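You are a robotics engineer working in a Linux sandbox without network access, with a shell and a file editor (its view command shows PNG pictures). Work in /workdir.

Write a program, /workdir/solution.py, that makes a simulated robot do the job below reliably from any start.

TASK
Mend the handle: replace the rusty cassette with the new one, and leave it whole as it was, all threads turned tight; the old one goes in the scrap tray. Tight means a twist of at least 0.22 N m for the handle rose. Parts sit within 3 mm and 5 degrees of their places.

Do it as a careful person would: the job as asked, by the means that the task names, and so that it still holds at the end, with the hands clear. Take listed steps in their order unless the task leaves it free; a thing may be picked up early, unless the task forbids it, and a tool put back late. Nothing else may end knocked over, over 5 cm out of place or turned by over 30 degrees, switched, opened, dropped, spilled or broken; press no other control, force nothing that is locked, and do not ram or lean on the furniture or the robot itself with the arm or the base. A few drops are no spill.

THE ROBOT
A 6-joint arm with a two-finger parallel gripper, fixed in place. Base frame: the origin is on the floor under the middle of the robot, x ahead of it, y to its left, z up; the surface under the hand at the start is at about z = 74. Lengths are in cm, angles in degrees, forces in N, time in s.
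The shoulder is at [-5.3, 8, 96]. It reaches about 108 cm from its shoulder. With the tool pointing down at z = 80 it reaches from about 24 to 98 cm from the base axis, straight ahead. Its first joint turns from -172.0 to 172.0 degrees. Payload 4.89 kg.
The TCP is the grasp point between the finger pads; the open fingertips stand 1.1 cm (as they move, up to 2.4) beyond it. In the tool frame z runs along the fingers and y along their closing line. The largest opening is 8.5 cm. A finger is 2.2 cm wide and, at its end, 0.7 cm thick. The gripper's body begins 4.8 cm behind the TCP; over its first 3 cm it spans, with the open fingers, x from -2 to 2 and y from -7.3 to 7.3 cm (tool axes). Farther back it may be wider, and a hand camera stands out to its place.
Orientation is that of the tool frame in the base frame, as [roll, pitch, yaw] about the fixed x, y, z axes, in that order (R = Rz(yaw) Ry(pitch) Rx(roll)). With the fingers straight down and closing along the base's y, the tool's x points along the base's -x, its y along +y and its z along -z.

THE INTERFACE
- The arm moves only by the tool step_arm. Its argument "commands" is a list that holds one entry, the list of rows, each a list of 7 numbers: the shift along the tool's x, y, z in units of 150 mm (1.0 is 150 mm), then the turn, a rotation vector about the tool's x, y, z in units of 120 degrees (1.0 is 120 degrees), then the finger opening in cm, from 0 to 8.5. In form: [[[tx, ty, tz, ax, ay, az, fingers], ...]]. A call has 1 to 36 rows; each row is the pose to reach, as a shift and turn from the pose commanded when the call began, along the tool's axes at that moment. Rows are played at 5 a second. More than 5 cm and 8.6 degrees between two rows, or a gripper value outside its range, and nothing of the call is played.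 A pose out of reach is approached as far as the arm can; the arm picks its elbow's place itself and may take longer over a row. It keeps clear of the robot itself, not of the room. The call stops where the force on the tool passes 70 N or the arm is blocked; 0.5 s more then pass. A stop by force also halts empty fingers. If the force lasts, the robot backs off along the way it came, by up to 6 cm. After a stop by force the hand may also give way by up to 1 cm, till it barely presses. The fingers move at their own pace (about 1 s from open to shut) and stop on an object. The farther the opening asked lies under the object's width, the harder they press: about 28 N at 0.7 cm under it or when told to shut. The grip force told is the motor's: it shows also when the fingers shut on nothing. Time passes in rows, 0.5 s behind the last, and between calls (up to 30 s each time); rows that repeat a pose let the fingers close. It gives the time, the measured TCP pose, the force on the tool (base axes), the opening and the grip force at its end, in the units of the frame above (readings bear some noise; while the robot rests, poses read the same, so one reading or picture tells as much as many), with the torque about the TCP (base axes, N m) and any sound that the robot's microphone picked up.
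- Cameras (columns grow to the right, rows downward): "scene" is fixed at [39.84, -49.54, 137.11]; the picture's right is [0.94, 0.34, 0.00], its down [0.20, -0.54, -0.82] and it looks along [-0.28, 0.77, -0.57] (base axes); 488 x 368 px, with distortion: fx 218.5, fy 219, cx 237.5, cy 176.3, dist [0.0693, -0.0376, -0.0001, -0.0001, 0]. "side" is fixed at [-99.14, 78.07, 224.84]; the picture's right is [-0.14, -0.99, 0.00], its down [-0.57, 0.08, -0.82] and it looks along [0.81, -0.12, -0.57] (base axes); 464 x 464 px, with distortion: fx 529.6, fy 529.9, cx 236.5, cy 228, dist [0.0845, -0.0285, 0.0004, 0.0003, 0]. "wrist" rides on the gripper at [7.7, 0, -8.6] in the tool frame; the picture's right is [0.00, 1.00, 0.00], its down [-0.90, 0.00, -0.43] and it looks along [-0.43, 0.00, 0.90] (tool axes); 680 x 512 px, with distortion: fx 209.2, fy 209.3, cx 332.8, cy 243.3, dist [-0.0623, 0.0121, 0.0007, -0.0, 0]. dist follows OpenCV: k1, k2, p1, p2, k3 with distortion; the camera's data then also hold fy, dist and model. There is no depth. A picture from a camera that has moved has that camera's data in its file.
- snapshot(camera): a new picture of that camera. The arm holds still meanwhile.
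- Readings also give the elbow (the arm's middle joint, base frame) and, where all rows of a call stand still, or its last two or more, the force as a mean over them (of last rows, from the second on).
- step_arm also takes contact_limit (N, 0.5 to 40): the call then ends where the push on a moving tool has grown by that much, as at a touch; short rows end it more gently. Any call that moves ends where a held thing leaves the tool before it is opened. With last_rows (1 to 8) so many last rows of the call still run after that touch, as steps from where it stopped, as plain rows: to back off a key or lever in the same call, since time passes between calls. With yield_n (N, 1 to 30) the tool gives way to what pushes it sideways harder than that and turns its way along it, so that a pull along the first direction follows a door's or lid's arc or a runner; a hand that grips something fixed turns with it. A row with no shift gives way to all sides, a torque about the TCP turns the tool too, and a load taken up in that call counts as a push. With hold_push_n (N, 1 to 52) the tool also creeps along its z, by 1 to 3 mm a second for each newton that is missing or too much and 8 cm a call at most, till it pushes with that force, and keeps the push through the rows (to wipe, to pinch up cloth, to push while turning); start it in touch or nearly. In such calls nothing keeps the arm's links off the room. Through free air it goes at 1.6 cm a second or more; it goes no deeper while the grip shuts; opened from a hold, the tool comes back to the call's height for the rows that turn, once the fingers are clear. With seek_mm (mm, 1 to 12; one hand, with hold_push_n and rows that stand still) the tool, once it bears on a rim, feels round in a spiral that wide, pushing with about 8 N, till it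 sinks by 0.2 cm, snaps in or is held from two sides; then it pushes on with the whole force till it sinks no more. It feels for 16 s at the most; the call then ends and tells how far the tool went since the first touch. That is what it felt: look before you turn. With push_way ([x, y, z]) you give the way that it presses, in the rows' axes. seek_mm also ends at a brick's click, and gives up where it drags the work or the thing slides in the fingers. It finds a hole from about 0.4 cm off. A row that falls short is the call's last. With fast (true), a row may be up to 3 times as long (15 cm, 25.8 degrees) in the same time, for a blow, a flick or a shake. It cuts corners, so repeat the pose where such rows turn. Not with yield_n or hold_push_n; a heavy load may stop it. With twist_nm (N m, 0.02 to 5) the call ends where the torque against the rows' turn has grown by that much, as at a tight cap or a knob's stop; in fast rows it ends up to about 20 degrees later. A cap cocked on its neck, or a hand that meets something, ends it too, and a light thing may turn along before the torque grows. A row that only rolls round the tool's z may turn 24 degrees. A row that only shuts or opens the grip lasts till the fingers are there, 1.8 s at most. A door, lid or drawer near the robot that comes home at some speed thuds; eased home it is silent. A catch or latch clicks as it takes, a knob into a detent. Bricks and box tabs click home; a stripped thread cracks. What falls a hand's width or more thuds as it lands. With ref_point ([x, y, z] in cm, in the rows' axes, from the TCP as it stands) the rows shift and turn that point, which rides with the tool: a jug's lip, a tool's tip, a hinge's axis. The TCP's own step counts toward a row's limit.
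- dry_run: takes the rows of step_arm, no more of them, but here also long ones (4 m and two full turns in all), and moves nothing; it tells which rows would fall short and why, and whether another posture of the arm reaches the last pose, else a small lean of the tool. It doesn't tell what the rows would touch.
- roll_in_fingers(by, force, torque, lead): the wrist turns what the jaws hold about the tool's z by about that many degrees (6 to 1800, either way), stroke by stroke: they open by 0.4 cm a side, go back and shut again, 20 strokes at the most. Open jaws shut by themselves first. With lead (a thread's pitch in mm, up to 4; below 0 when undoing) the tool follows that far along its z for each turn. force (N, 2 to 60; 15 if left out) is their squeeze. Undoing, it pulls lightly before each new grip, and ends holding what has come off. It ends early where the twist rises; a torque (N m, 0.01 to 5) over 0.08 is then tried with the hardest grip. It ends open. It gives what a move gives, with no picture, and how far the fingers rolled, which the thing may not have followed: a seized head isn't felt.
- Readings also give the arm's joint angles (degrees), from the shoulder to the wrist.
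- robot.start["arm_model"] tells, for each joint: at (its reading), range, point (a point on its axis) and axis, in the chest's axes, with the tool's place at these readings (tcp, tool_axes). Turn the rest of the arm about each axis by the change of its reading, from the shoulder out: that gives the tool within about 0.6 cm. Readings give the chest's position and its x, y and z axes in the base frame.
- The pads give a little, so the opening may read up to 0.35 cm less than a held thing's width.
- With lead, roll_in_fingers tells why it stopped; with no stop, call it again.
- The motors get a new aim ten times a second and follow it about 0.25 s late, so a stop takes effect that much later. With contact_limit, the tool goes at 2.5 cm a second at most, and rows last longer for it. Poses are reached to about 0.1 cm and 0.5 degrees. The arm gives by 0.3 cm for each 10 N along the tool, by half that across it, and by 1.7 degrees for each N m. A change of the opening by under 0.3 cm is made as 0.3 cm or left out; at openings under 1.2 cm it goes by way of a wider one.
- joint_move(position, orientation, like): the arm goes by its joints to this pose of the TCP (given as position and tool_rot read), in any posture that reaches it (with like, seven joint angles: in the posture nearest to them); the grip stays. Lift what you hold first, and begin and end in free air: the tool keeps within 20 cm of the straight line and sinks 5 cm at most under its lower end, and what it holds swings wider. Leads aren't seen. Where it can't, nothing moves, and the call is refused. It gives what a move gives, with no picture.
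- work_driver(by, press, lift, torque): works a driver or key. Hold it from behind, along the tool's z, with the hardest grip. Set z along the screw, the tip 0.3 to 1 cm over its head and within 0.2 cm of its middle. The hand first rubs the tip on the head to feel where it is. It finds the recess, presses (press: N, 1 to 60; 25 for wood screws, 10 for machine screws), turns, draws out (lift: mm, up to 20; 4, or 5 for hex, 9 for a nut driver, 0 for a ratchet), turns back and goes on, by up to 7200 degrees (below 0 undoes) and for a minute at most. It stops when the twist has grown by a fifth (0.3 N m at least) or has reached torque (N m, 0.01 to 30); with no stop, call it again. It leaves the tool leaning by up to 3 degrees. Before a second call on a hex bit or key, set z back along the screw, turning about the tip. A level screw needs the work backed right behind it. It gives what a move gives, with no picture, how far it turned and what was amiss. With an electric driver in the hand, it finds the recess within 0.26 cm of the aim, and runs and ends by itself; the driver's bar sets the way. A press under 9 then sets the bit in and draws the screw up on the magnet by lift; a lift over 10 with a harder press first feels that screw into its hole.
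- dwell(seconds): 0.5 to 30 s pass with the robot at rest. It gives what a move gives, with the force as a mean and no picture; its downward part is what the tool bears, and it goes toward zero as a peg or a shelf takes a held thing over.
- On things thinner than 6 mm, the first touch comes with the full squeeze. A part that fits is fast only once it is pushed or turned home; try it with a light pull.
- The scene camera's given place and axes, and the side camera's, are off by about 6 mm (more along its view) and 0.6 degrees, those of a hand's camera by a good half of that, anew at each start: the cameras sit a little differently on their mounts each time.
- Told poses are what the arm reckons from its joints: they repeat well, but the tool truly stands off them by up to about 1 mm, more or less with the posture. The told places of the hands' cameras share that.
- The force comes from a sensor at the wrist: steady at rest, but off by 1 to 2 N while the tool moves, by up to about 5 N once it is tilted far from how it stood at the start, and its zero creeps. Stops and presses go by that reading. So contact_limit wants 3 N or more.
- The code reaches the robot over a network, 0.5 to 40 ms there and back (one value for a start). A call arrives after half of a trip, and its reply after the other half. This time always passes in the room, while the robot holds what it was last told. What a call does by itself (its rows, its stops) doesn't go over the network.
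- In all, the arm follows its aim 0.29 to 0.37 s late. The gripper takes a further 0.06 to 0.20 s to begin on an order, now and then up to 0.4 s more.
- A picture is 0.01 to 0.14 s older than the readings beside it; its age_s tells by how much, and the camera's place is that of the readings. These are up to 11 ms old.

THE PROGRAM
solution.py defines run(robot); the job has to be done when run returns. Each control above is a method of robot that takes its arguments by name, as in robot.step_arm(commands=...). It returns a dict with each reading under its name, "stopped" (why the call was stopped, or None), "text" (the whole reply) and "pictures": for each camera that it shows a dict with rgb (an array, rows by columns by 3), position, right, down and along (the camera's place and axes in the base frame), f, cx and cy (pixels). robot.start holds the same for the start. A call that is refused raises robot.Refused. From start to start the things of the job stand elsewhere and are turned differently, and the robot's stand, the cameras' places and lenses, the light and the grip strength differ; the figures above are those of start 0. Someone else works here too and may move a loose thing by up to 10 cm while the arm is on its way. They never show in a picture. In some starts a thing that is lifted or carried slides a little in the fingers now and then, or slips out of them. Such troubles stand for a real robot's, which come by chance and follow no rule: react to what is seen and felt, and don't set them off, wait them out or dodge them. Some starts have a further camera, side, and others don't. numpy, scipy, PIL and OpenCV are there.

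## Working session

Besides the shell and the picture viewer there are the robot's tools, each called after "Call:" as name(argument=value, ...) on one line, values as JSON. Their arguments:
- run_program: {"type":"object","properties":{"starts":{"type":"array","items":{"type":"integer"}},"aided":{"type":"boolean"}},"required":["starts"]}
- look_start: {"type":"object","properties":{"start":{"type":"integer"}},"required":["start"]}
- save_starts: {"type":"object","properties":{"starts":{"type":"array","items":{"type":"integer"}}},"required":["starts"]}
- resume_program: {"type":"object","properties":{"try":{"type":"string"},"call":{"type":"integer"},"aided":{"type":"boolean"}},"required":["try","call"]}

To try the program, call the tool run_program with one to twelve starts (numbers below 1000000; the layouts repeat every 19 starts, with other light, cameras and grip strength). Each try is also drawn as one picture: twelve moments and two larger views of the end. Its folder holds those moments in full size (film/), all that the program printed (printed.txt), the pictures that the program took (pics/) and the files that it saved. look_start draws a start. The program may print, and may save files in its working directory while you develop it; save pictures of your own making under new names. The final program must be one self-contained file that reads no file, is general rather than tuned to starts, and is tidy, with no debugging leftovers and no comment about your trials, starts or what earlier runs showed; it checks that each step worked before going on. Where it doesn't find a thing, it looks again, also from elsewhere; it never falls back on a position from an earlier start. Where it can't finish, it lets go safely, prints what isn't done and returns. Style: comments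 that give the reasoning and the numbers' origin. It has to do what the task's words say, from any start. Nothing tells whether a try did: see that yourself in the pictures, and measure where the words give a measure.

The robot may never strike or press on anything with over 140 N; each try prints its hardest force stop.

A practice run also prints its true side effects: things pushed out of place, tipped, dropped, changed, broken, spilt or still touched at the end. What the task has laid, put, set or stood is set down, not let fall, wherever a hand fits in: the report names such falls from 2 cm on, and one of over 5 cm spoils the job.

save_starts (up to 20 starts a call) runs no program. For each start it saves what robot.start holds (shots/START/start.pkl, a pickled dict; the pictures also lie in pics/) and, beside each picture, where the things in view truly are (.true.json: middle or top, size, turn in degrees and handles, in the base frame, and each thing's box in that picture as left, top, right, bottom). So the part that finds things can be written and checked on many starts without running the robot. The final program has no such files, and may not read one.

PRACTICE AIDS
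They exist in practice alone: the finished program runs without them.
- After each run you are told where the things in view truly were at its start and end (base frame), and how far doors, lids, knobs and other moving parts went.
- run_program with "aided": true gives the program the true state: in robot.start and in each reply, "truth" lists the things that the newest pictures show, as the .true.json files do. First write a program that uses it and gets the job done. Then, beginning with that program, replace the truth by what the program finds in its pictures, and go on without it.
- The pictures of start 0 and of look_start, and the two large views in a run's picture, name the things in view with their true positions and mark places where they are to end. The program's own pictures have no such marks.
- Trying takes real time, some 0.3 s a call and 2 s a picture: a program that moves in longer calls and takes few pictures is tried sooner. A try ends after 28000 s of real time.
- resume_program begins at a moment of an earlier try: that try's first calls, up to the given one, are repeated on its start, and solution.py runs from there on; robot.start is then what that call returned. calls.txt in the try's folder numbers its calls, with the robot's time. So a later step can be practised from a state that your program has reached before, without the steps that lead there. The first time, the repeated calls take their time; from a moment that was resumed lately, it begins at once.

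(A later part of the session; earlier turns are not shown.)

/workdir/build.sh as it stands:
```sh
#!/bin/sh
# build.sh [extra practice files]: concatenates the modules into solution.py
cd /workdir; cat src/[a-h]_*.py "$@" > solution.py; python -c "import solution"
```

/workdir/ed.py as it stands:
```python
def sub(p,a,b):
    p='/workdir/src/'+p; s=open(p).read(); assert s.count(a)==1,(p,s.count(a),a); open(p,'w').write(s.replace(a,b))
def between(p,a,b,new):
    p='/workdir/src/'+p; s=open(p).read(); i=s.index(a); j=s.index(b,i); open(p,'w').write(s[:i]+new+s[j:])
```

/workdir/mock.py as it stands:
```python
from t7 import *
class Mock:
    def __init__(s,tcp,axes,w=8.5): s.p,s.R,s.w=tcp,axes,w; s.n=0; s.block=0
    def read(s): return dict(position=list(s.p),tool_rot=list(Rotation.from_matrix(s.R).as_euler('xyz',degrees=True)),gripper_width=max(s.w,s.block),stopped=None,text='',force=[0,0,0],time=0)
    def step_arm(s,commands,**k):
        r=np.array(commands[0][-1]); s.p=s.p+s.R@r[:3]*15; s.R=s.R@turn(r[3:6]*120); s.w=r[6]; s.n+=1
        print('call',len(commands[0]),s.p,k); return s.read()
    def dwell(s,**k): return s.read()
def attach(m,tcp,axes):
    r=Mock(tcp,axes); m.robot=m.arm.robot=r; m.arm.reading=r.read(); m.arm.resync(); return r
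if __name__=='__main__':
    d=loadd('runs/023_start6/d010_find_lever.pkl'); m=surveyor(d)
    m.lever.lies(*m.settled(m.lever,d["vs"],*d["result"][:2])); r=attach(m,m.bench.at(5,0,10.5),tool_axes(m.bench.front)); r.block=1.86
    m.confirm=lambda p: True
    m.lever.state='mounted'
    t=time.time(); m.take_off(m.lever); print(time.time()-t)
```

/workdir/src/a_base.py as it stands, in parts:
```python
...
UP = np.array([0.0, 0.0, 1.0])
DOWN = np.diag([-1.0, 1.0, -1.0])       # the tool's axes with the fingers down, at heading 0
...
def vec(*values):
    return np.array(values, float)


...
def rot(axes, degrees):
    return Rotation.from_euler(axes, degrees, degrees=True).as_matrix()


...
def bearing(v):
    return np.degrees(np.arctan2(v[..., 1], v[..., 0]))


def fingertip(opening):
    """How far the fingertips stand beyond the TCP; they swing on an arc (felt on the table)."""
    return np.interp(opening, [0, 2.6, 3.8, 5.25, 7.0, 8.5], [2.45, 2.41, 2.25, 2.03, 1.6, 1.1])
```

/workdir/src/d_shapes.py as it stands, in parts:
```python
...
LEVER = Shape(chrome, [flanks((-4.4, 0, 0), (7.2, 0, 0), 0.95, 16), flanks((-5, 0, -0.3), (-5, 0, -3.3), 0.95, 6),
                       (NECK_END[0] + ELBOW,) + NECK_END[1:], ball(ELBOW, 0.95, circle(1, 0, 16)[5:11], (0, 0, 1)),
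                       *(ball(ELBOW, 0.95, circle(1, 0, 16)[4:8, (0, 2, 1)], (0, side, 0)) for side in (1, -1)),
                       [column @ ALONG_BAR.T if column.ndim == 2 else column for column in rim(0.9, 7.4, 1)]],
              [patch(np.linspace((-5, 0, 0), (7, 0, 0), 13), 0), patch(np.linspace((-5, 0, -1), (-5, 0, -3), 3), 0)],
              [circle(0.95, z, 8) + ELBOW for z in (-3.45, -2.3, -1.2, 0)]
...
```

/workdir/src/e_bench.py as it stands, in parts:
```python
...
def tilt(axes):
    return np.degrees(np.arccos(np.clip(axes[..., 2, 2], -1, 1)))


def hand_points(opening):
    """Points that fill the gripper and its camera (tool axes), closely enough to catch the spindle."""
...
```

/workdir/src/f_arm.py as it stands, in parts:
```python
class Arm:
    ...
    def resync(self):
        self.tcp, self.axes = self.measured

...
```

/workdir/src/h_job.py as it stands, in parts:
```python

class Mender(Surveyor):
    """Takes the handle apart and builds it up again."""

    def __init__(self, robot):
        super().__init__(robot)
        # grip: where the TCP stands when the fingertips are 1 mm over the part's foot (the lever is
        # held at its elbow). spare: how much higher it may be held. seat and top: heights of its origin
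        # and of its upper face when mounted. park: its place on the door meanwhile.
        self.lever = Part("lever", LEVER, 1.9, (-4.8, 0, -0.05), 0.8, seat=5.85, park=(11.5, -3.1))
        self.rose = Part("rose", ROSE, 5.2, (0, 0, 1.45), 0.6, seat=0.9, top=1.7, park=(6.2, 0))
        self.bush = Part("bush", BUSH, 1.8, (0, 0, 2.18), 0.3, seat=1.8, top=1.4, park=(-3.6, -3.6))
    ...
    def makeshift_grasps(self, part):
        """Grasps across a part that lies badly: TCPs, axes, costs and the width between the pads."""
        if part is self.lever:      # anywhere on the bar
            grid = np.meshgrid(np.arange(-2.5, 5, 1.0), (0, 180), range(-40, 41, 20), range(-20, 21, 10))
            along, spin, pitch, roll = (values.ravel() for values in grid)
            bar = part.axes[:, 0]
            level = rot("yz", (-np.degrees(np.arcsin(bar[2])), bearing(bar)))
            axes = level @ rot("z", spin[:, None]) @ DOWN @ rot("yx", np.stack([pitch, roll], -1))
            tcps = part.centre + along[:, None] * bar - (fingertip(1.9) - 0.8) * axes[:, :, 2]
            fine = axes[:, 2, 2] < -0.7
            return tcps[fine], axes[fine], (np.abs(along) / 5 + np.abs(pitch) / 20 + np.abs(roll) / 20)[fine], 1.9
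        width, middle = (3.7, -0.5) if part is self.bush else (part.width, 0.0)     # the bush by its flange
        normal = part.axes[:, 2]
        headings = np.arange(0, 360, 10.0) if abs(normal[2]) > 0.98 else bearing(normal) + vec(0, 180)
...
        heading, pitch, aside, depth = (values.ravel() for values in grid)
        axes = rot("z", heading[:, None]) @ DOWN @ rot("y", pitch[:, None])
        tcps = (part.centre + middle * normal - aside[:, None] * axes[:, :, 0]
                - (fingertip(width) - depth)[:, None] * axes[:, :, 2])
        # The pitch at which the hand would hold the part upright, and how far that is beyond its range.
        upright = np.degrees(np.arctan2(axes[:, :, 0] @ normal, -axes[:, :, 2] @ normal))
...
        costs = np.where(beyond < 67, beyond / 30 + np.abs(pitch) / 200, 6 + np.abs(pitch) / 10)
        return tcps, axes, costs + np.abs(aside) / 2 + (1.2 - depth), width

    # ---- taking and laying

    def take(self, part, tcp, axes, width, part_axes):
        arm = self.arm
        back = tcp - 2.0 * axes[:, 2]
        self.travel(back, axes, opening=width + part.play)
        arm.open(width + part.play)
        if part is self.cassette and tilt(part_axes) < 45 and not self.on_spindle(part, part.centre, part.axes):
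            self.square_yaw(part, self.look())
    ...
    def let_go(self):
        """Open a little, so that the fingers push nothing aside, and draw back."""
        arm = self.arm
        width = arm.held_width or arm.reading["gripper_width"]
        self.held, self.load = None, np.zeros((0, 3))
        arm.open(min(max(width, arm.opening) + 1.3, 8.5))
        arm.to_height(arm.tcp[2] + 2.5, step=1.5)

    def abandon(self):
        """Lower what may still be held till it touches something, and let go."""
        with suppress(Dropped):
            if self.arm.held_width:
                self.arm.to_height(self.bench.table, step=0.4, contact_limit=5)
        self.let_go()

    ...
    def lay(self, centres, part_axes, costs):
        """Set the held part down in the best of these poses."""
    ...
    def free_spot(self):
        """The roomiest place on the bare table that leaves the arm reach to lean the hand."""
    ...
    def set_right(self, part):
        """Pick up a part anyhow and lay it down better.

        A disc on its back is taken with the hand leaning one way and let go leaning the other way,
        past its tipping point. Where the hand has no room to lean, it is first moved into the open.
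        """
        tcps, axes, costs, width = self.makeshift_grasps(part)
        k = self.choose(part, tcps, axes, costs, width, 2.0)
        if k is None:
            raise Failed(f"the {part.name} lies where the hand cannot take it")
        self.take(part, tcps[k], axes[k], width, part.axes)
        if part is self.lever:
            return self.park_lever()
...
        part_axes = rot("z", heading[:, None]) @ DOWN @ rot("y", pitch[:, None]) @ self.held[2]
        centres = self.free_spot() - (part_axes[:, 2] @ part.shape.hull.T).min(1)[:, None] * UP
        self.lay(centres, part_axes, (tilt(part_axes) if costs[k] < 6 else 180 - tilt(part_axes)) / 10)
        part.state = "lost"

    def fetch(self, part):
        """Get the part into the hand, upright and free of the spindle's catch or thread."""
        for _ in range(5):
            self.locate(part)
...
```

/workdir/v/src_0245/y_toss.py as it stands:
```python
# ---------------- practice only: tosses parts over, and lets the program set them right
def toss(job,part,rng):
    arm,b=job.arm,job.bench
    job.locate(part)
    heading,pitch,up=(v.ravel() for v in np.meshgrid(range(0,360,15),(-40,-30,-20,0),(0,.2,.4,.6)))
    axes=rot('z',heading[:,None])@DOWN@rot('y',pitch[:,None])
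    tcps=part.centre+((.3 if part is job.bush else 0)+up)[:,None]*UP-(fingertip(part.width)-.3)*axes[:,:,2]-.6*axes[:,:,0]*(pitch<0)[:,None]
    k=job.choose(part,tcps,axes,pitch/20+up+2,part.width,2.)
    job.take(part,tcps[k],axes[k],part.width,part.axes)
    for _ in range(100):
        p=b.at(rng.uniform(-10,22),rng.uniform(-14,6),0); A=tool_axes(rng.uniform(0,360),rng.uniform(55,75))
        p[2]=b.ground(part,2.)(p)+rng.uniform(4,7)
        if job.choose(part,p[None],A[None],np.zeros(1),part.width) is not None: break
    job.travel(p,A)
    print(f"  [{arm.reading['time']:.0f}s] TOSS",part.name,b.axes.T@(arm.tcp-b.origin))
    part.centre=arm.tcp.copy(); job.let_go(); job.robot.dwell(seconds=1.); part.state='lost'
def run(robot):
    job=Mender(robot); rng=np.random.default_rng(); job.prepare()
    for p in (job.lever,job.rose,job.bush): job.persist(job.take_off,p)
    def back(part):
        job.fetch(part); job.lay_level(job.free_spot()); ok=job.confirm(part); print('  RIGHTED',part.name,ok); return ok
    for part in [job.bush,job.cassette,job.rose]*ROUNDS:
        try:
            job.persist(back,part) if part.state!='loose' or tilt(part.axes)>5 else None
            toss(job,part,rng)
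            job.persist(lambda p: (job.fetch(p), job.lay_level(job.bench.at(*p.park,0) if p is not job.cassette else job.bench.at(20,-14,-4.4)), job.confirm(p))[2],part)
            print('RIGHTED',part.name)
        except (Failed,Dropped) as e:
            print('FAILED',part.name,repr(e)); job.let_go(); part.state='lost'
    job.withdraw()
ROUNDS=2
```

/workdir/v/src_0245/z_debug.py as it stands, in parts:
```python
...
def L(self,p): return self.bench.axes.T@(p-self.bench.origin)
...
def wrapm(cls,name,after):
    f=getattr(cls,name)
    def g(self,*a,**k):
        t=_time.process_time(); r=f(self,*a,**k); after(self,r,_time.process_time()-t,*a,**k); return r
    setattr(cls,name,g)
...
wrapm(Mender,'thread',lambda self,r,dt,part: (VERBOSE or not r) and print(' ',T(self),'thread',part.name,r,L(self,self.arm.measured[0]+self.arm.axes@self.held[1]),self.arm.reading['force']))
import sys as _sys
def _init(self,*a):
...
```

```bash
cd /workdir && python - <<'E'
from ed import *
between('h_job.py','        width, middle = (3.7, -0.5)','    # ---- taking and laying','''        # The pads close on a point just under the rim's upper edge, `depth` from their end and `aside`
        # from their middle. The bush offers its sleeve or its flange, whichever is up.
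        normal = part.axes[:, 2]
        width, level = part.width, (part.shape.hull[:, 2].max() - 0.15) * normal[2]
        if part is self.bush and normal[2] < 0.7:
            width, level = 3.7, -0.5
        headings = np.arange(0, 360, 10.0) if abs(normal[2]) > 0.98 else bearing(normal) + vec(0, 180)
        grid = np.meshgrid(headings, [*range(-50, 61, 10), 66], (-0.8, -0.4, 0, 0.4, 0.8), (0.3, 0.5, 0.8, 1.2))
        heading, pitch, aside, depth = (values.ravel() for values in grid)
        axes = rot("z", heading[:, None]) @ DOWN @ rot("y", pitch[:, None])
        tcps = (part.centre + level * normal - aside[:, None] * axes[:, :, 0]
                - (fingertip(width) - depth)[:, None] * axes[:, :, 2])
        # The pitch at which the hand would hold the part upright, and how far that is beyond its range.
        across, _, along = (normal @ axes).T
        upright = np.degrees(np.arctan2(across, -along))
        beyond = np.abs(upright - np.clip(upright, -50, 70))
        costs = np.where(beyond < 67, beyond / 30 + np.abs(pitch) / 200, HOPELESS + np.abs(pitch) / 10)
        if width < 2:       # the pads' corners must stay off the bush's flange
            costs += 20 * (level + depth * along - aside * across - 1.1 * np.abs(across) < -0.35)
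        return tcps, axes, costs + np.abs(aside) / 2 + (1.2 - depth), width

''')
sub('h_job.py','costs[k] < 6 else','costs[k] < HOPELESS else')
sub('h_job.py','''

class Mender''','''

HOPELESS = 6.0      # the cost of a grasp from which a part cannot be turned upright


class Mender''')
E
./build.sh;  time OMP_NUM_THREADS=1 OPENBLAS_NUM_THREADS=1 python t17.py runs/025_start7/d089_find_rose.pkl runs/025_start6/d026_find_rose.pkl
```

```text
runs/025_start7/d089_find_rose.pkl
........................... | ........................... | ...........................
........................... | ........................... | ...........................
........................... | ........................... | ...........................
......   ......... ........ | ........ ......... ........ | ....                 ......
....                  ..... | ....                  ..... | ...                   .....
....                  ..... | ....                  ..... | ...                    ....
...m    ..  .         ..... | ....  .......         ..... | ...                    ....
...m  .               ..... | ...m  .               ..... | ...          ...       ....
...   .               ..... | ...   .               ..... | ..           ...       ... 
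...   .  .    .       ...   | ...   .  .    .       ...   | ..           ...           
...                   .     | ...   .               .     | ..           ...           
...                   .     | ...   .               .     | ...          ...           
...m       .          .   X | ...m  ..   .          .   X | ...                        
....                  .     | ....                  .     | ...                   .    
....                  .     | ....                  ..    | ...                   .    
....                 ...    | ....                 ...    | ...                   .    
.............mmm     ...    | ..............mm     ...    | ....... .....mmm     ...   
.................   .....   | .................   .....   | ................     ...   
.........................   | .........................   | .................  .....   
.........................   | .........................   | .........................  
..........................  | ..........................  | .........................  
runs/025_start6/d026_find_rose.pkl
XXXmmmmmmmmmmmmmmmmmmm..... | XXmmmmmmmmmmmmmmmmmmmm..... | XXmmmmmmmmmmmmmmmmmmmm.....
Xmmmmmmmmmmmmmmmmmmm....... | Xmmmmmmmmmmmmmmmmmmm....... | mmmmmmmmmmmmmmmmmmmm.......
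mmmmmmmmmmmmmmmmmm......... | mmmmmmmmmmmmmmmmmm......... | mmmmmmmmmmmmmmmmmm.........
mmmmmX   XXXmmmmm. ........ | mmmmXXXm mXmmmmmm. ........ | mmmm                  .....
mmmm                  ..... | mmmX                  ..... | mmm                   .....
mmmX                  ..... | mmmX                  ..... | mmm                   .....
mmmX    mm  m         ..... | mmmX  mmmmmmm         ..... | mmm                   .....
mmXX  m               ..... | mmmX  m               ..... | mmm          ...      .....
mmm   m               ..... | mmm   m               ..... | mm           ...      .....
mmm   m  .    .       ..... | mmm   m  .    .       ..... | mm           ...       ....
mmm                   ..... | mmm   m               ..... | mm           ...       ....
mmm                   ..... | mmm   .               ..... | mmm          ...       ....
mmmm       .          ..... | mmmm  ..   .          ..... | mmm                    ....
mmmm                  ..... | mmmm                  ..... | mmm                    ....
mmm.                  ..... | mmm.                  ..... | mmm                   .....
mm..                 ...... | mm..                 ...... | mm.                   .....
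m............mmm     ...... | m.............mm     ...... | m.....  .....mmm     ......
.................   ....... | .................   ....... | ................     ......
........................... | ........................... | .................  ........
........................... | ........................... | ...........................
........................... | ........................... | ...........................
real	0m39.742s
user	0m55.898s
sys	0m0.477s
```

```bash
cd /workdir && python - <<'E'
from ed import *
sub('y_toss.py',"print('FAILED',part.name,repr(e)); job.let_go(); part.state='lost'","print('FAILED',part.name,repr(e)); break")
sub('y_toss.py',"rng.uniform(55,75)","rng.uniform(45,66)")
sub('y_toss.py',"rng.uniform(4,7)","rng.uniform(3.5,6)")
sub('y_toss.py',"    for part in [job.bush,job.cassette,job.rose]*ROUNDS:","    for part in list(rng.permutation([job.bush,job.cassette,job.rose]))*ROUNDS:")
sub('y_toss.py',"part.centre=arm.tcp.copy(); job.let_go()","part.centre=arm.tcp.copy(); job.let_go()")
E
./build.sh src/y_toss.py src/z_debug.py
```

```text
(no output)
```

Call:
run_program(starts=[0,1,4,6,7,9,17,18], aided=true)

```text
start 0: the program ran to its end; ended at 423 s after 219 calls; force stops 0; side effects: none; picture: runs/027_start0/film.png
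truly, at the start (base frame, cm): cassette middle [13.9, 72.6, 74.4], turned -123.0 degrees; nylon bush middle [19.8, 86.3, 80.2], turned -45.0 degrees; handle rose middle [19.8, 86.3, 79.3], turned -45.0 degrees; door lever middle [23.9, 82.2, 83.0], turned -45.0 degrees; lev scrap top [25.7, 64.6, 74.4], turned -136.0 degrees; scrap tray middle [25.7, 64.6, 75.5], turned -136.0 degrees
truly, at the end (base frame, cm): cassette middle [13.2, 63.9, 74.4], turned -118.0 degrees; nylon bush middle [-0.9, 73.4, 74.6], turned -165.0 degrees; handle rose middle [24.0, 82.1, 79.2], turned -7.0 degrees; door lever middle [26.2, 76.7, 78.1], turned 45.0 degrees; rusty cassette middle [19.8, 86.3, 79.2], turned -45.0 degrees; lev scrap top [25.7, 64.6, 74.4], turned -135.0 degrees; scrap tray middle [25.7, 64.6, 75.5], turned -135.0 degrees; lever rest middle [6.7, 112.1, 76.1], turned -45.0 degrees
  [33s #7] touch +0.15 [0.1, -0.4, -0.4]
  [34s #7] door [19.76 86.35 78.43] 314.7 mount [ 0.43  0.23 -0.83  0.22  0.06  0.52] [-0.04  0.05  0.03]
  [34s #7] find scrap tray r 38 [ 19.34 -10.97  -4.4 ] tilt 0 score 0.78 err [-0.29  0.12  0.03] tilt 0/0 7s
  [34s #7] find new cassette r 38 [  5.46 -13.87  -3.88] tilt 5 score 0.57 err [-0.19 -0.03  0.15] tilt 5/0 6s
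  [205s #13] took bush [  0. -40.  -0.] held [0.77 0.   2.37] tcp [-3.66 -4.57  2.92] [1.0, 0.1, 0.0] 1.79
  [223s] TOSS bush [ 13.61 -13.75   2.71]
  [243s #16] find bush r 18 [  3.6  -18.74  -3.66] tilt 178 score 0.52 err [-0.09  0.06  0.17] tilt 178/180 3s
  [256s #20] find bush r 4 [  3.63 -18.79  -3.84] tilt 179 score 0.65 err [-0.06  0.01 -0.01] tilt 179/180 3s
  [268s #20] took bush [-15. -50.  -0.] held [1.21 0.   1.41] tcp [  3.56 -19.11  -1.96] [1.5, -0.4, 0.6] 3.61
  [291s #23] find bush r 18 [ -5.25 -24.01  -3.81] tilt 171 score 0.51 err [-0.2   0.06  0.02] tilt 171/180 3s
  [303s #23] took bush [-25. -50.  -0.] held [ 1.17 -0.    1.39] tcp [ -5.33 -24.34  -2.  ] [1.7, -0.2, 0.0] 3.61
  [326s #26] find bush r 18 [ -5.16 -23.4   -3.81] tilt 170 score 0.51 err [-0.24 -0.03  0.02] tilt 170/180 3s
  [338s #26] took bush [-25. -50.  -0.] held [1.21 0.   1.34] tcp [ -5.15 -23.64  -1.99] [1.7, -0.2, 0.4] 3.69
  [361s #29] find bush r 18 [ -5.04 -23.74  -3.82] tilt 173 score 0.54 err [-0.12  0.05  0.01] tilt 173/180 3s
  [373s #29] took bush [-25. -50.  -0.] held [1.18 0.   1.38] tcp [ -5.15 -24.07  -2.01] [1.8, -0.3, 0.1] 3.65
  [395s #32] find bush r 18 [ -5.23 -23.5   -3.84] tilt 172 score 0.49 err [-0.17  0.01 -0.01] tilt 172/180 3s
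  [408s #32] took bush [-25. -50.  -0.] held [1.21 0.   1.39] tcp [ -5.27 -23.84  -1.99] [2.1, -0.3, 0.0] 3.57
FAILED bush Failed('the bush could not be set upright')

start 1: the program ran to its end; ended at 1031 s after 533 calls; force stops 0; side effects: none; picture: runs/027_start1/film.png
truly, at the start (base frame, cm): cassette middle [30.0, 61.3, 74.4], turned 157.0 degrees; nylon bush middle [12.7, 79.2, 80.2], turned -45.0 degrees; handle rose middle [12.7, 79.2, 79.3], turned -45.0 degrees; door lever middle [16.8, 75.1, 83.0], turned -45.0 degrees; lev scrap top [41.7, 55.2, 74.4], turned -45.0 degrees; scrap tray middle [41.7, 55.2, 75.5], turned -45.0 degrees
truly, at the end (base frame, cm): cassette middle [16.8, 55.2, 74.4], turned -10.0 degrees; nylon bush middle [7.6, 79.3, 79.0], turned -105.0 degrees; handle rose middle [17.1, 74.8, 79.2], turned -41.0 degrees; door lever middle [19.2, 69.5, 78.1], turned 45.0 degrees; rusty cassette middle [12.7, 79.2, 79.2], turned -45.0 degrees; lev scrap top [41.7, 55.2, 74.4], turned -45.0 degrees; leaflet middle [30.7, 97.3, 87.3], turned -49.0 degrees; scrap tray middle [41.7, 55.2, 75.5], turned -45.0 degrees; lever rest middle [-0.4, 105.0, 76.1], turned -45.0 degrees
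sette
  [553s #65] took bush [  0. -40.  -0.] held [ 0.84 -0.    2.34] tcp [-3.65 -4.42  2.94] [-0.1, -1.4, 2.7] 1.81
  [567s] TOSS bush [6.11 5.28 4.2 ]
  [579s #68] find bush r 18 [ 3.99 12.1  -3.77] tilt 6 score 0.62 err [-0.1  -0.05  0.  ] tilt 6/0 3s
  [593s #72] find bush r 4 [ 3.96 12.12 -3.88] tilt 2 score 0.62 err [-0.13 -0.03 -0.11] tilt 2/0 4s
RIGHTED bush
  [641s #74] took rose [ 75. -40.  -0.] held [0.62 0.   1.76] tcp [ 6.79 -0.14  2.56] [-1.3, -1.9, 2.6] 5.22
  [657s] TOSS rose [ 8.04 -1.41  5.33]
  [670s #77] find rose r 18 [ 9.25 -1.21  2.08] tilt 153 score 0.60 err [-0.09 -0.02  0.15] tilt 153/153 4s
  [684s #77] took rose [ 90. -50.  -0.] held [1.01 0.   0.92] tcp [ 9.32 -1.2   3.45] [-1.4, -1.2, 2.4] 5.14
  [709s #80] find rose r 18 [  2.41 -16.62  -3.35] tilt 4 score 0.81 err [-0.09  0.02  0.22] tilt 4/0 5s
RIGHTED rose
   yaw err 0.7
  [752s #83] took new cassette [  0. -40.  -0.] held [0.68 0.   2.11] tcp [ 19.94 -14.82  -1.91] [-0.4, -1.5, 3.6] 3.77
  [764s] TOSS new cassette [  5.17 -12.78   1.53]
  [776s #86] find new cassette r 18 [  4.62 -12.65  -3.87] tilt 174 score 0.94 err [-0.12  0.02  0.1 ] tilt 174/180 3s
  [790s #86] took new cassette [ -5. -50.   0.] held [ 1.05 -0.    1.89] tcp [  4.54 -13.43  -1.98] [-0.1, -2.2, 2.3] 3.77
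  [817s #89] find new cassette r 18 [  3.68 -17.25  -2.53] tilt 102 score 0.28 err [-0.46  0.3  -0.06] tilt 102/90 3s
  [830s #93] find new cassette r 4 [  4.   -17.59  -2.41] tilt 90 score 0.36 err [-0.13 -0.04  0.06] tilt 90/90 4s
  [847s #98] find new cassette r 38 [-3.67 -3.54  0.74] tilt 5 score 0.17 err [-7.8  14.01  3.21] tilt 5/90 5s
  [862s #102] find new cassette r 4 [ 0.07 -0.07  0.79] tilt 1 score 0.02 err [-4.07 17.48  3.26] tilt 1/90 4s
  [878s #107] find new cassette r 38 [ 0.01 -0.07  1.02] tilt 0 score 0.04 err [-4.12 17.48  3.49] tilt 0/90 4s
  [892s #111] find new cassette r 4 [ 0.   -0.06  0.84] tilt 0 score 0.05 err [-4.13 17.49  3.31] tilt 0/90 4s
  [905s #111] took new cassette [ 59. -20.  -0.] held [ 0.03 -0.    1.01] tcp [  4.25 -17.79  -1.43] [-0.5, -0.7, 2.7] 3.74
  [928s #114] find new cassette r 18 [  3.81 -17.05  -3.82] tilt 4 score 0.58 err [-0.11  0.    0.15] tilt 4/0 3s
   yaw err -0.3
RIGHTED new cassette
  [967s #117] took bush [  0. -40.  -0.] held [ 0.83 -0.    2.38] tcp [-3.63 -4.38  2.98] [0.0, -1.6, 3.1] 1.81
  [982s] TOSS bush [20.03 -7.02  2.53]
  [995s #120] find bush r 18 [22.39 -5.64 -3.81] tilt 2 score 0.61 err [-0.13 -0.02 -0.04] tilt 2/0 3s
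RIGHTED bush

start 4: the program ran to its end; ended at 800 s after 407 calls; force stops 0; side effects: none; picture: runs/027_start4/film.png
truly, at the start (base frame, cm): cassette middle [33.8, 70.7, 74.4], turned 173.0 degrees; handle rose middle [16.3, 75.7, 79.3], turned -45.0 degrees; door lever middle [20.3, 71.6, 83.0], turned -45.0 degrees; lev scrap top [30.5, 48.4, 74.4], turned 113.0 degrees
truly, at the end (base frame, cm): cassette middle [20.3, 51.7, 74.4], turned -148.0 degrees; nylon bush middle [5.7, 59.8, 74.6], turned -31.0 degrees; handle rose middle [20.6, 71.3, 79.2], turned -39.0 degrees; door lever middle [22.7, 66.1, 78.1], turned 45.0 degrees; rusty cassette middle [16.3, 75.7, 79.2], turned -45.0 degrees; lev scrap top [30.5, 48.4, 74.4], turned 113.0 degrees; scrap tray middle [30.5, 48.4, 75.5], turned 113.0 degrees; lever rest middle [3.2, 101.5, 76.1], turned -45.0 degrees
] find new cassette r 18 [  9.78 -10.36  -2.3 ] tilt 87 score 0.26 err [-0.26 -0.08  0.19] tilt 87/90 3s
  [377s #33] find new cassette r 4 [  9.95 -10.28  -2.49] tilt 90 score 0.49 err [-0.09 -0.   -0.  ] tilt 90/90 4s
  [393s #33] took new cassette [-42. -20.  -0.] held [-0.78  0.    0.99] tcp [  9.24 -11.09  -1.81] [-0.1, -0.8, 0.0] 3.72
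  [418s #36] find new cassette r 18 [  3.81 -17.24  -3.88] tilt 6 score 0.67 err [-0.11  0.06  0.11] tilt 6/0 3s
   yaw err -3.1
RIGHTED new cassette
  [460s #39] took rose [ 60. -40.  -0.] held [0.63 0.   1.74] tcp [ 6.55 -0.19  2.55] [-0.7, -0.7, 2.0] 5.2
  [473s] TOSS rose [ 7.93 -0.94  5.29]
  [486s #42] find rose r 18 [ 6.67 -2.52  2.75] tilt 83 score 0.42 err [0.05 0.13 0.14] tilt 83/90 4s
  [500s #46] find rose r 4 [ 6.53 -2.65  2.62] tilt 90 score 0.51 err [-0.09  0.01  0.01] tilt 90/90 5s
  [518s #46] took rose [-41.  40.   0.] held [-0.1   0.    0.82] tcp [ 6.83 -2.3   3.33] [-0.7, -0.4, 1.5] 5.12
  [543s #49] find rose r 18 [  3.81 -17.61  -3.51] tilt 5 score 0.81 err [-0.04  0.04  0.08] tilt 5/0 5s
RIGHTED rose
  [585s #51] took bush [  0. -40.  -0.] held [ 0.83 -0.    2.31] tcp [-3.7  -4.51  2.91] [0.2, -0.8, 0.7] 1.79
  [600s] TOSS bush [4.03 3.48 6.47]
  [613s #54] find bush r 18 [14.36 15.61 -3.82] tilt 179 score 0.63 err [-0.05  0.07 -0.03] tilt 179/180 3s
  [626s #58] find bush r 4 [14.28 15.62 -3.85] tilt 179 score 0.72 err [-0.12  0.07 -0.06] tilt 179/180 4s
  [639s #58] took bush [ 25. -50.  -0.] held [ 1.17 -0.    1.41] tcp [14.38 15.31 -2.  ] [-0.4, -0.4, 1.3] 3.64
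  [672s #61] find bush r 18 [  4.14 -18.38  -3.91] tilt 178 score 0.63 err [-0.14  0.12 -0.12] tilt 178/180 3s
  [685s #61] took bush [ -5. -50.   0.] held [1.21 0.   1.34] tcp [  4.15 -18.66  -1.99] [0.1, -0.3, 0.9] 3.64
  [706s #64] find bush r 18 [  3.81 -19.22  -3.81] tilt 173 score 0.64 err [-0.11  0.06 -0.02] tilt 173/180 3s
  [718s #64] took bush [ -5. -50.   0.] held [ 1.12 -0.    1.39] tcp [  3.76 -19.54  -2.04] [-0.1, 0.2, 1.0] 3.56
  [740s #67] find bush r 18 [  3.76 -19.45  -3.86] tilt 174 score 0.64 err [-0.09  0.04 -0.07] tilt 174/180 3s
  [752s #67] took bush [  5. -50.  -0.] held [ 1.19 -0.    1.42] tcp [  3.77 -19.83  -1.98] [-0.2, -0.7, 0.8] 3.56
  [774s #70] find bush r 18 [  3.69 -19.14  -3.84] tilt 173 score 0.62 err [-0.16  0.07 -0.05] tilt 173/180 3s
  [787s #70] took bush [  5. -50.  -0.] held [1.22 0.   1.38] tcp [  3.77 -19.47  -1.97] [0.3, 0.3, 0.7] 3.56
FAILED bush Failed('the bush could not be set upright')

start 6: the program ran to its end; ended at 328 s after 179 calls; force stops 0; side effects: none; picture: runs/027_start6/film.png
truly, at the start (base frame, cm): cassette middle [33.7, 71.2, 74.4], turned -99.0 degrees; nylon bush middle [16.3, 89.8, 80.2], turned -45.0 degrees; handle rose middle [16.3, 89.8, 79.3], turned -45.0 degrees; door lever middle [20.3, 85.7, 83.0], turned -45.0 degrees; lev scrap top [45.3, 65.8, 74.4], turned -45.0 degrees
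truly, at the end (base frame, cm): cassette middle [32.6, 71.7, 74.4], turned -93.0 degrees; nylon bush middle [11.2, 89.7, 79.0], turned -52.0 degrees; handle rose middle [20.7, 85.4, 79.2], turned -114.0 degrees; door lever middle [22.9, 79.9, 78.1], turned 45.0 degrees; rusty cassette middle [16.3, 89.8, 79.2], turned -45.0 degrees; lev scrap top [45.3, 65.8, 74.4], turned -45.0 degrees; scrap tray middle [45.3, 65.8, 75.5], turned -45.0 degrees; lever rest middle [3.2, 115.6, 76.1], turned -45.0 degrees; leaflet middle [28.2, 115.4, 87.3], turned -51.0 degrees
  [31s #7] touch +0.21 [-0.3, 0.5, 0.3]
  [32s #7] door [16.22 89.74 78.4 ] 315.3 mount [ 0.06 -0.25 -0.23 -0.37 -0.25  0.04] [-0.08 -0.06 -0.  ]
  [32s #7] find scrap tray r 38 [37.61  3.5  -4.4 ] tilt 0 score 0.78 err [ 0.1   0.08 -0.  ] tilt 0/0 6s
  [32s #7] find new cassette r 38 [25.42 -0.86 -4.01] tilt 2 score 0.61 err [-0.04  0.04 -0.01] tilt 2/0 6s
  [202s #13] took rose [ 75. -40.  -0.] held [ 0.61 -0.    1.72] tcp [ 6.92 -0.25  2.52] [2.7, -0.2, 2.7] 5.17
  [218s] TOSS rose [  0.32 -11.08   0.24]
  [232s #16] find rose r 18 [  2.27 -11.68  -3.52] tilt 178 score 0.90 err [ 0.07 -0.02  0.08] tilt 178/180 4s
  [246s #16] took rose [  5. -50.  -0.] held [ 0.94 -0.    1.24] tcp [  2.3  -12.02  -2.06] [0.1, 1.3, 2.4] 5.13
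  [275s #19] find rose r 18 [  6.3  -17.51  -3.49] tilt 1 score 0.83 err [ 0.02 -0.03  0.11] tilt 1/0 4s
RIGHTED rose
   yaw err -0.9
  [318s #22] took new cassette [ -0. -40.  -0.] held [0.76 0.   2.1 ] tcp [25.4  -1.75 -1.89] [-0.4, 1.3, 2.5] 3.76
   [320s] DROPPED play:618 follow:635 travel:709 toss:1386 run:1397 <module>:74 _run_code:88 | stopped in row 6: the held thing left the tool; the commanded pose is now the measured one [0.3, 2.1, 1.5] 2.51 [31.53, 71.73, 78.1]
FAILED new cassette Dropped()

start 7: the program ran to its end; ended at 829 s after 403 calls; force stops 0; side effects: none; picture: runs/027_start7/film.png
truly, at the start (base frame, cm): cassette middle [39.0, 68.0, 74.4], turned 34.0 degrees; nylon bush middle [19.8, 72.1, 80.2], turned -45.0 degrees; handle rose middle [19.8, 72.1, 79.3], turned -45.0 degrees; door lever middle [23.9, 68.0, 83.0], turned -45.0 degrees; lev scrap top [33.2, 49.4, 74.4], turned -115.0 degrees; scrap tray middle [33.2, 49.4, 75.5], turned -115.0 degrees
truly, at the end (base frame, cm): cassette middle [23.9, 48.2, 74.4], turned 179.0 degrees; nylon bush middle [14.7, 72.3, 79.0], turned 115.0 degrees; handle rose middle [24.2, 67.8, 79.2], turned -153.0 degrees; door lever middle [26.2, 62.6, 78.1], turned 45.0 degrees; rusty cassette middle [19.8, 72.1, 79.2], turned -45.0 degrees; lev scrap top [33.5, 49.1, 74.4], turned -117.0 degrees; scrap tray middle [33.5, 49.1, 75.5], turned -117.0 degrees; lever rest middle [6.7, 97.9, 76.1], turned -45.0 degrees
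180 score 0.88 err [-0.11 -0.04 -0.  ] tilt 180/180 4s
  [258s #16] took rose [ -5. -50.   0.] held [ 0.9  -0.    1.22] tcp [  5.   -11.56  -2.11] [1.9, 1.9, 1.1] 5.15
  [286s #19] find rose r 18 [  1.35 -16.58  -3.49] tilt 5 score 0.80 err [-0.1   0.03  0.01] tilt 5/0 3s
RIGHTED rose
  [327s #21] took bush [  0. -40.  -0.] held [ 0.83 -0.    2.33] tcp [-3.72 -4.49  2.94] [1.5, 1.5, 1.0] 1.8
  [340s] TOSS bush [-3.78 -4.33  4.2 ]
  [353s #24] find bush r 18 [ 2.59 -3.85  0.58] tilt 3 score 0.82 err [ 0.01 -0.04 -0.12] tilt 3/0 3s
  [365s #28] find bush r 4 [ 2.54 -3.81  0.54] tilt 1 score 0.80 err [-0.04 -0.   -0.16] tilt 1/0 3s
RIGHTED bush
   yaw err 4.2
  [406s #31] took new cassette [ 75. -40.  -0.] held [0.72 0.   2.09] tcp [17.32 10.49 -1.91] [-0.9, -1.0, 0.4] 3.74
  [424s] TOSS new cassette [-5.8  -7.42  5.65]
  [438s #34] find new cassette r 18 [-6.13 -8.36 -3.97] tilt 175 score 0.92 err [-0.11  0.02 -0.07] tilt 175/180 3s
  [452s #34] took new cassette [ -5. -50.   0.] held [ 0.96 -0.    2.12] tcp [-6.22 -9.38 -1.87] [1.8, 2.2, 0.8] 3.74
  [482s #37] find new cassette r 18 [  2.27 -16.79  -3.89] tilt 6 score 0.59 err [-0.09  0.03  0.01] tilt 6/0 3s
   yaw err 1.7
RIGHTED new cassette
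  [526s #40] took rose [ 60. -40.  -0.] held [0.6  0.   1.65] tcp [ 6.59 -0.31  2.47] [-0.4, -1.0, 0.2] 5.15
  [539s] TOSS rose [11.56 -6.1   7.42]
  [554s #43] find rose r 18 [ 15.71 -10.66  -3.43] tilt 179 score 0.85 err [-0.13 -0.06  0.07] tilt 179/180 4s
  [568s #47] find rose r 4 [ 15.71 -10.66  -3.57] tilt 179 score 0.58 err [-0.13 -0.05 -0.07] tilt 179/180 6s
  [585s #47] took rose [ -5. -50.   0.] held [0.51 0.   1.68] tcp [ 15.67 -11.62  -2.11] [2.2, 2.0, 0.7] 5.18
  [615s #50] find rose r 18 [  1.36 -16.16  -3.43] tilt 7 score 0.81 err [-0.08  0.03  0.07] tilt 7/0 4s
RIGHTED rose
  [657s #52] took bush [  0. -40.  -0.] held [0.81 0.   2.31] tcp [-3.66 -4.34  2.89] [1.2, 1.3, 0.1] 1.76
  [674s] TOSS bush [13.47  5.57  7.31]
  [689s #55] find bush r 18 [14.17 15.17 -3.75] tilt 4 score 0.67 err [-0.06 -0.02 -0.05] tilt 4/0 3s
  [702s #59] find bush r 4 [14.13 15.23 -3.92] tilt 1 score 0.65 err [-0.09  0.04 -0.22] tilt 1/0 4s
RIGHTED bush
   yaw err 1.7
  [753s #62] took new cassette [-45. -40.  -0.] held [ 0.78 -0.    2.15] tcp [ 19.25 -14.58  -1.89] [2.1, 2.4, 2.8] 3.82
  [772s] TOSS new cassette [ 3.15 -6.95  5.2 ]
  [785s #65] find new cassette r 18 [ 1.19 -8.85 -3.79] tilt 4 score 0.65 err [-0.15  0.05  0.11] tilt 4/0 3s
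   yaw err 0.5
RIGHTED new cassette

start 9: the program ran to its end; ended at 334 s after 185 calls; force stops 0; side effects: none; picture: runs/027_start9/film.png
truly, at the start (base frame, cm): cassette middle [25.1, 76.7, 74.4], turned -10.0 degrees; handle rose middle [12.7, 72.1, 79.3], turned -45.0 degrees; door lever middle [16.8, 68.0, 83.0], turned -45.0 degrees; lev scrap top [41.7, 48.1, 74.4], turned -45.0 degrees; scrap tray middle [41.7, 48.1, 75.5], turned -45.0 degrees
truly, at the end (base frame, cm): cassette middle [17.0, 48.1, 74.4], turned 41.0 degrees; nylon bush middle [7.7, 72.1, 79.0], turned -40.0 degrees; handle rose middle [18.9, 72.1, 81.0], turned 133.0 degrees; door lever middle [19.2, 62.3, 78.1], turned 45.0 degrees; rusty cassette middle [12.7, 72.1, 79.2], turned -45.0 degrees; lev scrap top [41.7, 48.1, 74.4], turned -45.0 degrees; scrap tray middle [41.7, 48.1, 75.5], turned -45.0 degrees; lever rest middle [-0.4, 97.9, 76.1], turned -45.0 degrees
  [33s #7] touch +0.13 [-0.2, 0.1, -0.9]
  [34s #7] door [12.81 72.12 78.4 ] 315.0 mount [ 0.   -0.2   0.38  0.1  -0.12 -0.04] [ 0.11  0.02 -0.  ]
  [34s #7] find scrap tray r 38 [37.57  3.47 -4.4 ] tilt 0 score 0.77 err [ 0.15  0.05 -0.  ] tilt 0/0 6s
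  [34s #7] find new cassette r 38 [ 5.53 11.97 -4.03] tilt 2 score 0.61 err [ 0.07  0.05 -0.03] tilt 2/0 6s
   yaw err 2.2
  [201s #14] took new cassette [105. -40.  -0.] held [0.71 0.   2.12] tcp [ 6.36 12.16 -1.91] [-0.1, -0.2, 0.4] 3.76
  [210s] TOSS new cassette [2.91 0.35 6.4 ]
  [223s #17] find new cassette r 18 [7.58 3.83 1.23] tilt 31 score 0.63 err [ 0.07  0.04 -0.08] tilt 31/28 3s
  [236s #21] find new cassette r 4 [7.48 3.84 1.28] tilt 29 score 0.54 err [-0.03  0.04 -0.02] tilt 29/28 3s
   yaw err -2.5
  [251s #22] took new cassette [-47.  26.  14.] held [-0.03  0.    2.03] tcp [7.78 4.75 3.08] [0.4, -0.2, 0.1] 3.76
   [264s] DROPPED play:618 follow:635 travel:709 lay:1109 lay_level:1123 <lambda>:1398 | stopped in row 9: the held thing left the tool; the commanded pose is now the measured one [0.0, 0.5, -0.2] 2.51 [17.26, 49.21, 77.75]
The new cassette is not in the hand; looking for it.
  [276s #25] find new cassette r 18 [ 18.57 -12.18  -3.96] tilt 3 score 0.68 err [0.04 0.02 0.04] tilt 3/0 3s
   yaw err -1.4
RIGHTED new cassette
  [310s #28] took rose [ 75. -40.  -0.] held [ 0.6  -0.    1.69] tcp [ 6.89 -0.21  2.5 ] [0.0, -0.4, 0.6] 5.13
   [322s] DROPPED play:618 follow:635 travel:709 toss:1386 run:1397 <module>:74 _run_code:88 | stopped in row 14: the held thing left the tool; the commanded pose is now the measured one [-0.9, 0.9, 1.8] 3.95 [17.63, 71.12, 84.81]
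FAILED rose Dropped()

start 17: the program ran to its end; ended at 790 s after 400 calls; force stops 0; side effects: none; picture: runs/027_start17/film.png
truly, at the start (base frame, cm): cassette middle [3.0, 55.6, 74.4], turned 33.0 degrees; nylon bush middle [9.2, 75.7, 80.2], turned -45.0 degrees; handle rose middle [9.2, 75.7, 79.3], turned -45.0 degrees; door lever middle [13.3, 71.6, 83.0], turned -45.0 degrees; lev scrap top [38.2, 51.6, 74.4], turned -45.0 degrees; scrap tray middle [38.2, 51.6, 75.5], turned -45.0 degrees; leaflet middle [39.0, 85.5, 87.3], turned -57.0 degrees
truly, at the end (base frame, cm): cassette middle [8.7, 56.6, 74.4], turned -72.0 degrees; nylon bush middle [4.1, 75.8, 79.0], turned 98.0 degrees; handle rose middle [13.5, 71.4, 79.2], turned 132.0 degrees; door lever middle [15.8, 66.0, 78.1], turned 42.0 degrees; rusty cassette middle [9.2, 75.7, 79.2], turned -45.0 degrees; lev scrap top [38.2, 51.6, 74.4], turned -45.0 degrees; scrap tray middle [38.2, 51.6, 75.5], turned -45.0 degrees; lever rest middle [-3.9, 101.5, 76.1], turned -45.0 degrees; leaflet middle [39.0, 85.5, 87.3], turned -57.0 degrees
 tilt 3/90 4s
  [364s #39] find new cassette r 4 [-0.7  -8.76 -2.49] tilt 91 score 0.18 err [-0.01  0.13 -0.02] tilt 91/90 3s
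  [380s #44] find new cassette r 38 [-0.   -0.05  1.01] tilt 0 score 0.02 err [0.69 8.83 3.48] tilt 0/90 4s
  [394s #48] find new cassette r 4 [ 0.05 -0.09  0.77] tilt 1 score 0.04 err [0.74 8.79 3.24] tilt 1/90 4s
  [410s #52] find new cassette r 4 [1.77 1.95 2.04] tilt 70 score 0.07 err [ 2.45 10.83  4.51] tilt 70/90 3s
  [425s #52] took new cassette [-22. -20.  -0.] held [-0.39  0.    1.06] tcp [-1.19 -9.87 -1.71] [-0.3, -0.4, 0.5] 3.75
  [450s #55] find new cassette r 18 [  3.59 -17.12  -3.99] tilt 177 score 0.93 err [-0.06  0.02 -0.02] tilt 177/180 3s
  [463s #55] took new cassette [ -5. -50.   0.] held [ 0.97 -0.    1.88] tcp [  3.51 -17.93  -2.04] [-1.9, -1.1, -0.8] 3.75
  [489s #58] find new cassette r 18 [  2.47 -16.3   -3.78] tilt 8 score 0.59 err [-0.12  0.06  0.19] tilt 8/0 3s
   yaw err 4.2
RIGHTED new cassette
  [532s #61] took rose [ 75. -40.  -0.] held [0.57 0.   1.76] tcp [ 6.67 -0.04  2.52] [-1.0, -0.4, -1.4] 5.19
  [545s] TOSS rose [8.71 2.92 6.02]
  [566s #64] find rose r 18 [6.   4.53 2.7 ] tilt 90 score 0.51 err [-0.04  0.09  0.07] tilt 90/90 4s
  [580s #64] took rose [  8. -40.  -0.] held [ 0.77 -0.    0.83] tcp [5.99 4.58 3.83] [-0.9, -0.3, -0.9] 5.13
   [588s] DROPPED play:618 follow:635 travel:709 lay:1109 set_right:1165 fetch:1176 <lambda>:1398 | stopped in row 28: the held thing left the tool; the commanded pose is now the measured one [0.2, 0.3, -0.2] 3.93 [6.44, 66.41, 81.32]
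The rose is not in the hand; looking for it.
  [601s #67] find rose r 18 [ 4.65 -9.65 -3.52] tilt 178 score 0.87 err [-0.04  0.07  0.05] tilt 178/180 4s
  [617s #67] took rose [-15. -50.  -0.] held [ 0.83 -0.    1.23] tcp [  4.49 -10.04  -2.16] [-1.8, -0.7, -0.3] 5.13
  [646s #70] find rose r 18 [  1.28 -17.01  -3.45] tilt 7 score 0.82 err [-0.04  0.07  0.12] tilt 7/0 4s
RIGHTED rose
  [690s #72] took bush [  0. -40.  -0.] held [ 0.76 -0.    2.35] tcp [-3.68 -4.52  2.88] [-1.6, -0.5, -0.8] 1.71
  [708s] TOSS bush [19.75 -1.9   2.09]
  [722s #75] find bush r 18 [21.88  3.3  -3.8 ] tilt 4 score 0.60 err [-0.08 -0.   -0.03] tilt 4/0 3s
  [735s #79] find bush r 4 [21.89  3.33 -3.94] tilt 0 score 0.65 err [-0.08  0.03 -0.17] tilt 0/0 4s
RIGHTED bush
   yaw err -34.1
   [787s] DROPPED take:1076 toss:1381 run:1397 <module>:74 _run_code:88 _run_module_as_main:203 |  [-1.2, -0.2, 2.2] 2.52 [12.63, 51.2, 76.53]
FAILED new cassette Dropped()

start 18: the program ran to its end; ended at 421 s after 220 calls; force stops 0; side effects: none; picture: runs/027_start18/film.png
truly, at the start (base frame, cm): cassette middle [73.3, 39.5, 74.4], turned -78.0 degrees; handle rose middle [65.0, 47.0, 79.3], turned -90.0 degrees; door lever middle [65.0, 41.2, 83.0], turned -90.0 degrees; lev scrap top [65.3, 24.0, 74.4], turned -23.0 degrees; scrap tray middle [65.3, 24.0, 75.5], turned -23.0 degrees
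truly, at the end (base frame, cm): nylon bush middle [45.3, 42.4, 74.6], turned 172.0 degrees; handle rose middle [65.1, 40.7, 79.2], turned -58.0 degrees; door lever middle [62.7, 35.5, 78.1], turned 0.0 degrees; rusty cassette middle [65.0, 47.0, 79.2], turned -90.0 degrees; lev scrap top [65.3, 24.0, 74.4], turned -23.0 degrees; scrap tray middle [65.3, 24.0, 75.5], turned -23.0 degrees; leaflet middle [88.9, 43.9, 87.3], turned -92.0 degrees; lever rest middle [74.0, 74.5, 76.1], turned -90.0 degrees
  [31s #7] touch +0.22 [-0.1, -0.3, -0.5]
  [32s #7] door [65.1  46.87 78.34] 270.0 mount [ 0.29 -0.05 -0.24 -0.09 -0.2   0.2 ] [ 0.1  -0.13 -0.06]
  [32s #7] find scrap tray r 38 [22.84  0.31 -4.4 ] tilt 0 score 0.75 err [-0.02  0.11 -0.06] tilt 0/0 6s
  [32s #7] find new cassette r 38 [ 7.43  8.41 -4.05] tilt 1 score 0.61 err [ 0.07  0.21 -0.11] tilt 1/0 6s
  [200s #13] took bush [  0. -40.  -0.] held [ 0.79 -0.    2.38] tcp [-3.63 -4.56  2.94] [0.5, -1.4, 1.5] 1.79
  [217s] TOSS bush [10.58  1.52  6.71]
  [231s #16] find bush r 18 [21.11 10.83 -3.63] tilt 179 score 0.67 err [0.15 0.03 0.11] tilt 179/180 3s
  [244s #20] find bush r 4 [21.14 10.93 -3.78] tilt 178 score 0.72 err [ 0.17  0.13 -0.04] tilt 178/180 3s
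  [293s #23] find bush r 18 [  4.25 -17.92  -3.78] tilt 167 score 0.59 err [-16.71 -28.72  -0.04] tilt 167/180 3s
  [306s #23] took bush [  0. -50.  -0.] held [1.14 0.   1.36] tcp [  4.3  -18.36  -2.05] [0.9, -0.6, 1.2] 3.69
  [327s #26] find bush r 18 [  4.44 -19.87  -3.77] tilt 173 score 0.61 err [ 0.17  0.13 -0.03] tilt 173/180 2s
  [340s #26] took bush [  0. -50.  -0.] held [1.2  0.   1.38] tcp [  4.47 -20.19  -2.  ] [1.0, -1.0, 0.4] 3.69
  [360s #29] find bush r 18 [  4.28 -19.75  -3.84] tilt 172 score 0.62 err [ 0.11  0.15 -0.1 ] tilt 172/180 3s
  [374s #29] took bush [  0. -50.  -0.] held [ 1.23 -0.    1.35] tcp [  4.27 -20.08  -1.99] [0.5, -1.0, 1.8] 3.69
  [394s #32] find bush r 18 [  4.31 -19.41  -3.86] tilt 174 score 0.60 err [ 0.04  0.09 -0.12] tilt 174/180 2s
  [407s #32] took bush [  0. -50.  -0.] held [ 1.17 -0.    1.41] tcp [  4.33 -19.79  -2.  ] [0.5, -0.6, 1.4] 3.69
FAILED bush Failed('the bush could not be set upright')
```

```bash
cd /workdir && python - <<'E'
from ed import *
between('h_job.py','        heading, pitch = (values.ravel() for values in np.meshgrid(range(0, 360, 15), range(-55','        part.state = "lost"\n\n    def fetch','''        heading, pitch = (values.ravel() for values in np.meshgrid(range(0, 360, 15), range(-55, 76, 5)))
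        hands = rot("z", heading[:, None]) @ DOWN @ rot("y", pitch[:, None])
        # A fingertip may reach the table first; the part then has the last millimetres to fall.
        _, centre, held_axes = self.held
        part_low, hand_low = ((hands[:, 2] @ (points - centre).T).min(1) for points in (self.load, hand_points(width)))
        fall = np.maximum(part_low - hand_low + 0.1, 0)
        leans = tilt(hands @ held_axes) if costs[k] < HOPELESS else 180 - tilt(hands @ held_axes)
        self.lay(self.free_spot() + (fall - part_low)[:, None] * UP, hands @ held_axes, leans / 10 + fall)
''')
sub('y_toss.py',"""            toss(job,part,rng)
""","""            try: toss(job,part,rng)
            except Dropped:
                if job.held: part.centre=job.arm.tcp.copy()
                job.arm.resync(); job.abandon(); part.state='lost'
""")
sub('z_debug.py',"import sys as _sys","wrapm(Mender,'lay',lambda self,r,dt,*a: [print('   laid',p.name,f'tilt {tilt(p.axes):.0f}',L(self,p.centre)) for p in self.bench.parts if p.state=='loose' and p.shape is not LEVER and tilt(p.axes)>30])\nimport sys as _sys")
E
./build.sh src/y_toss.py src/z_debug.py
```

```text
(no output)
```

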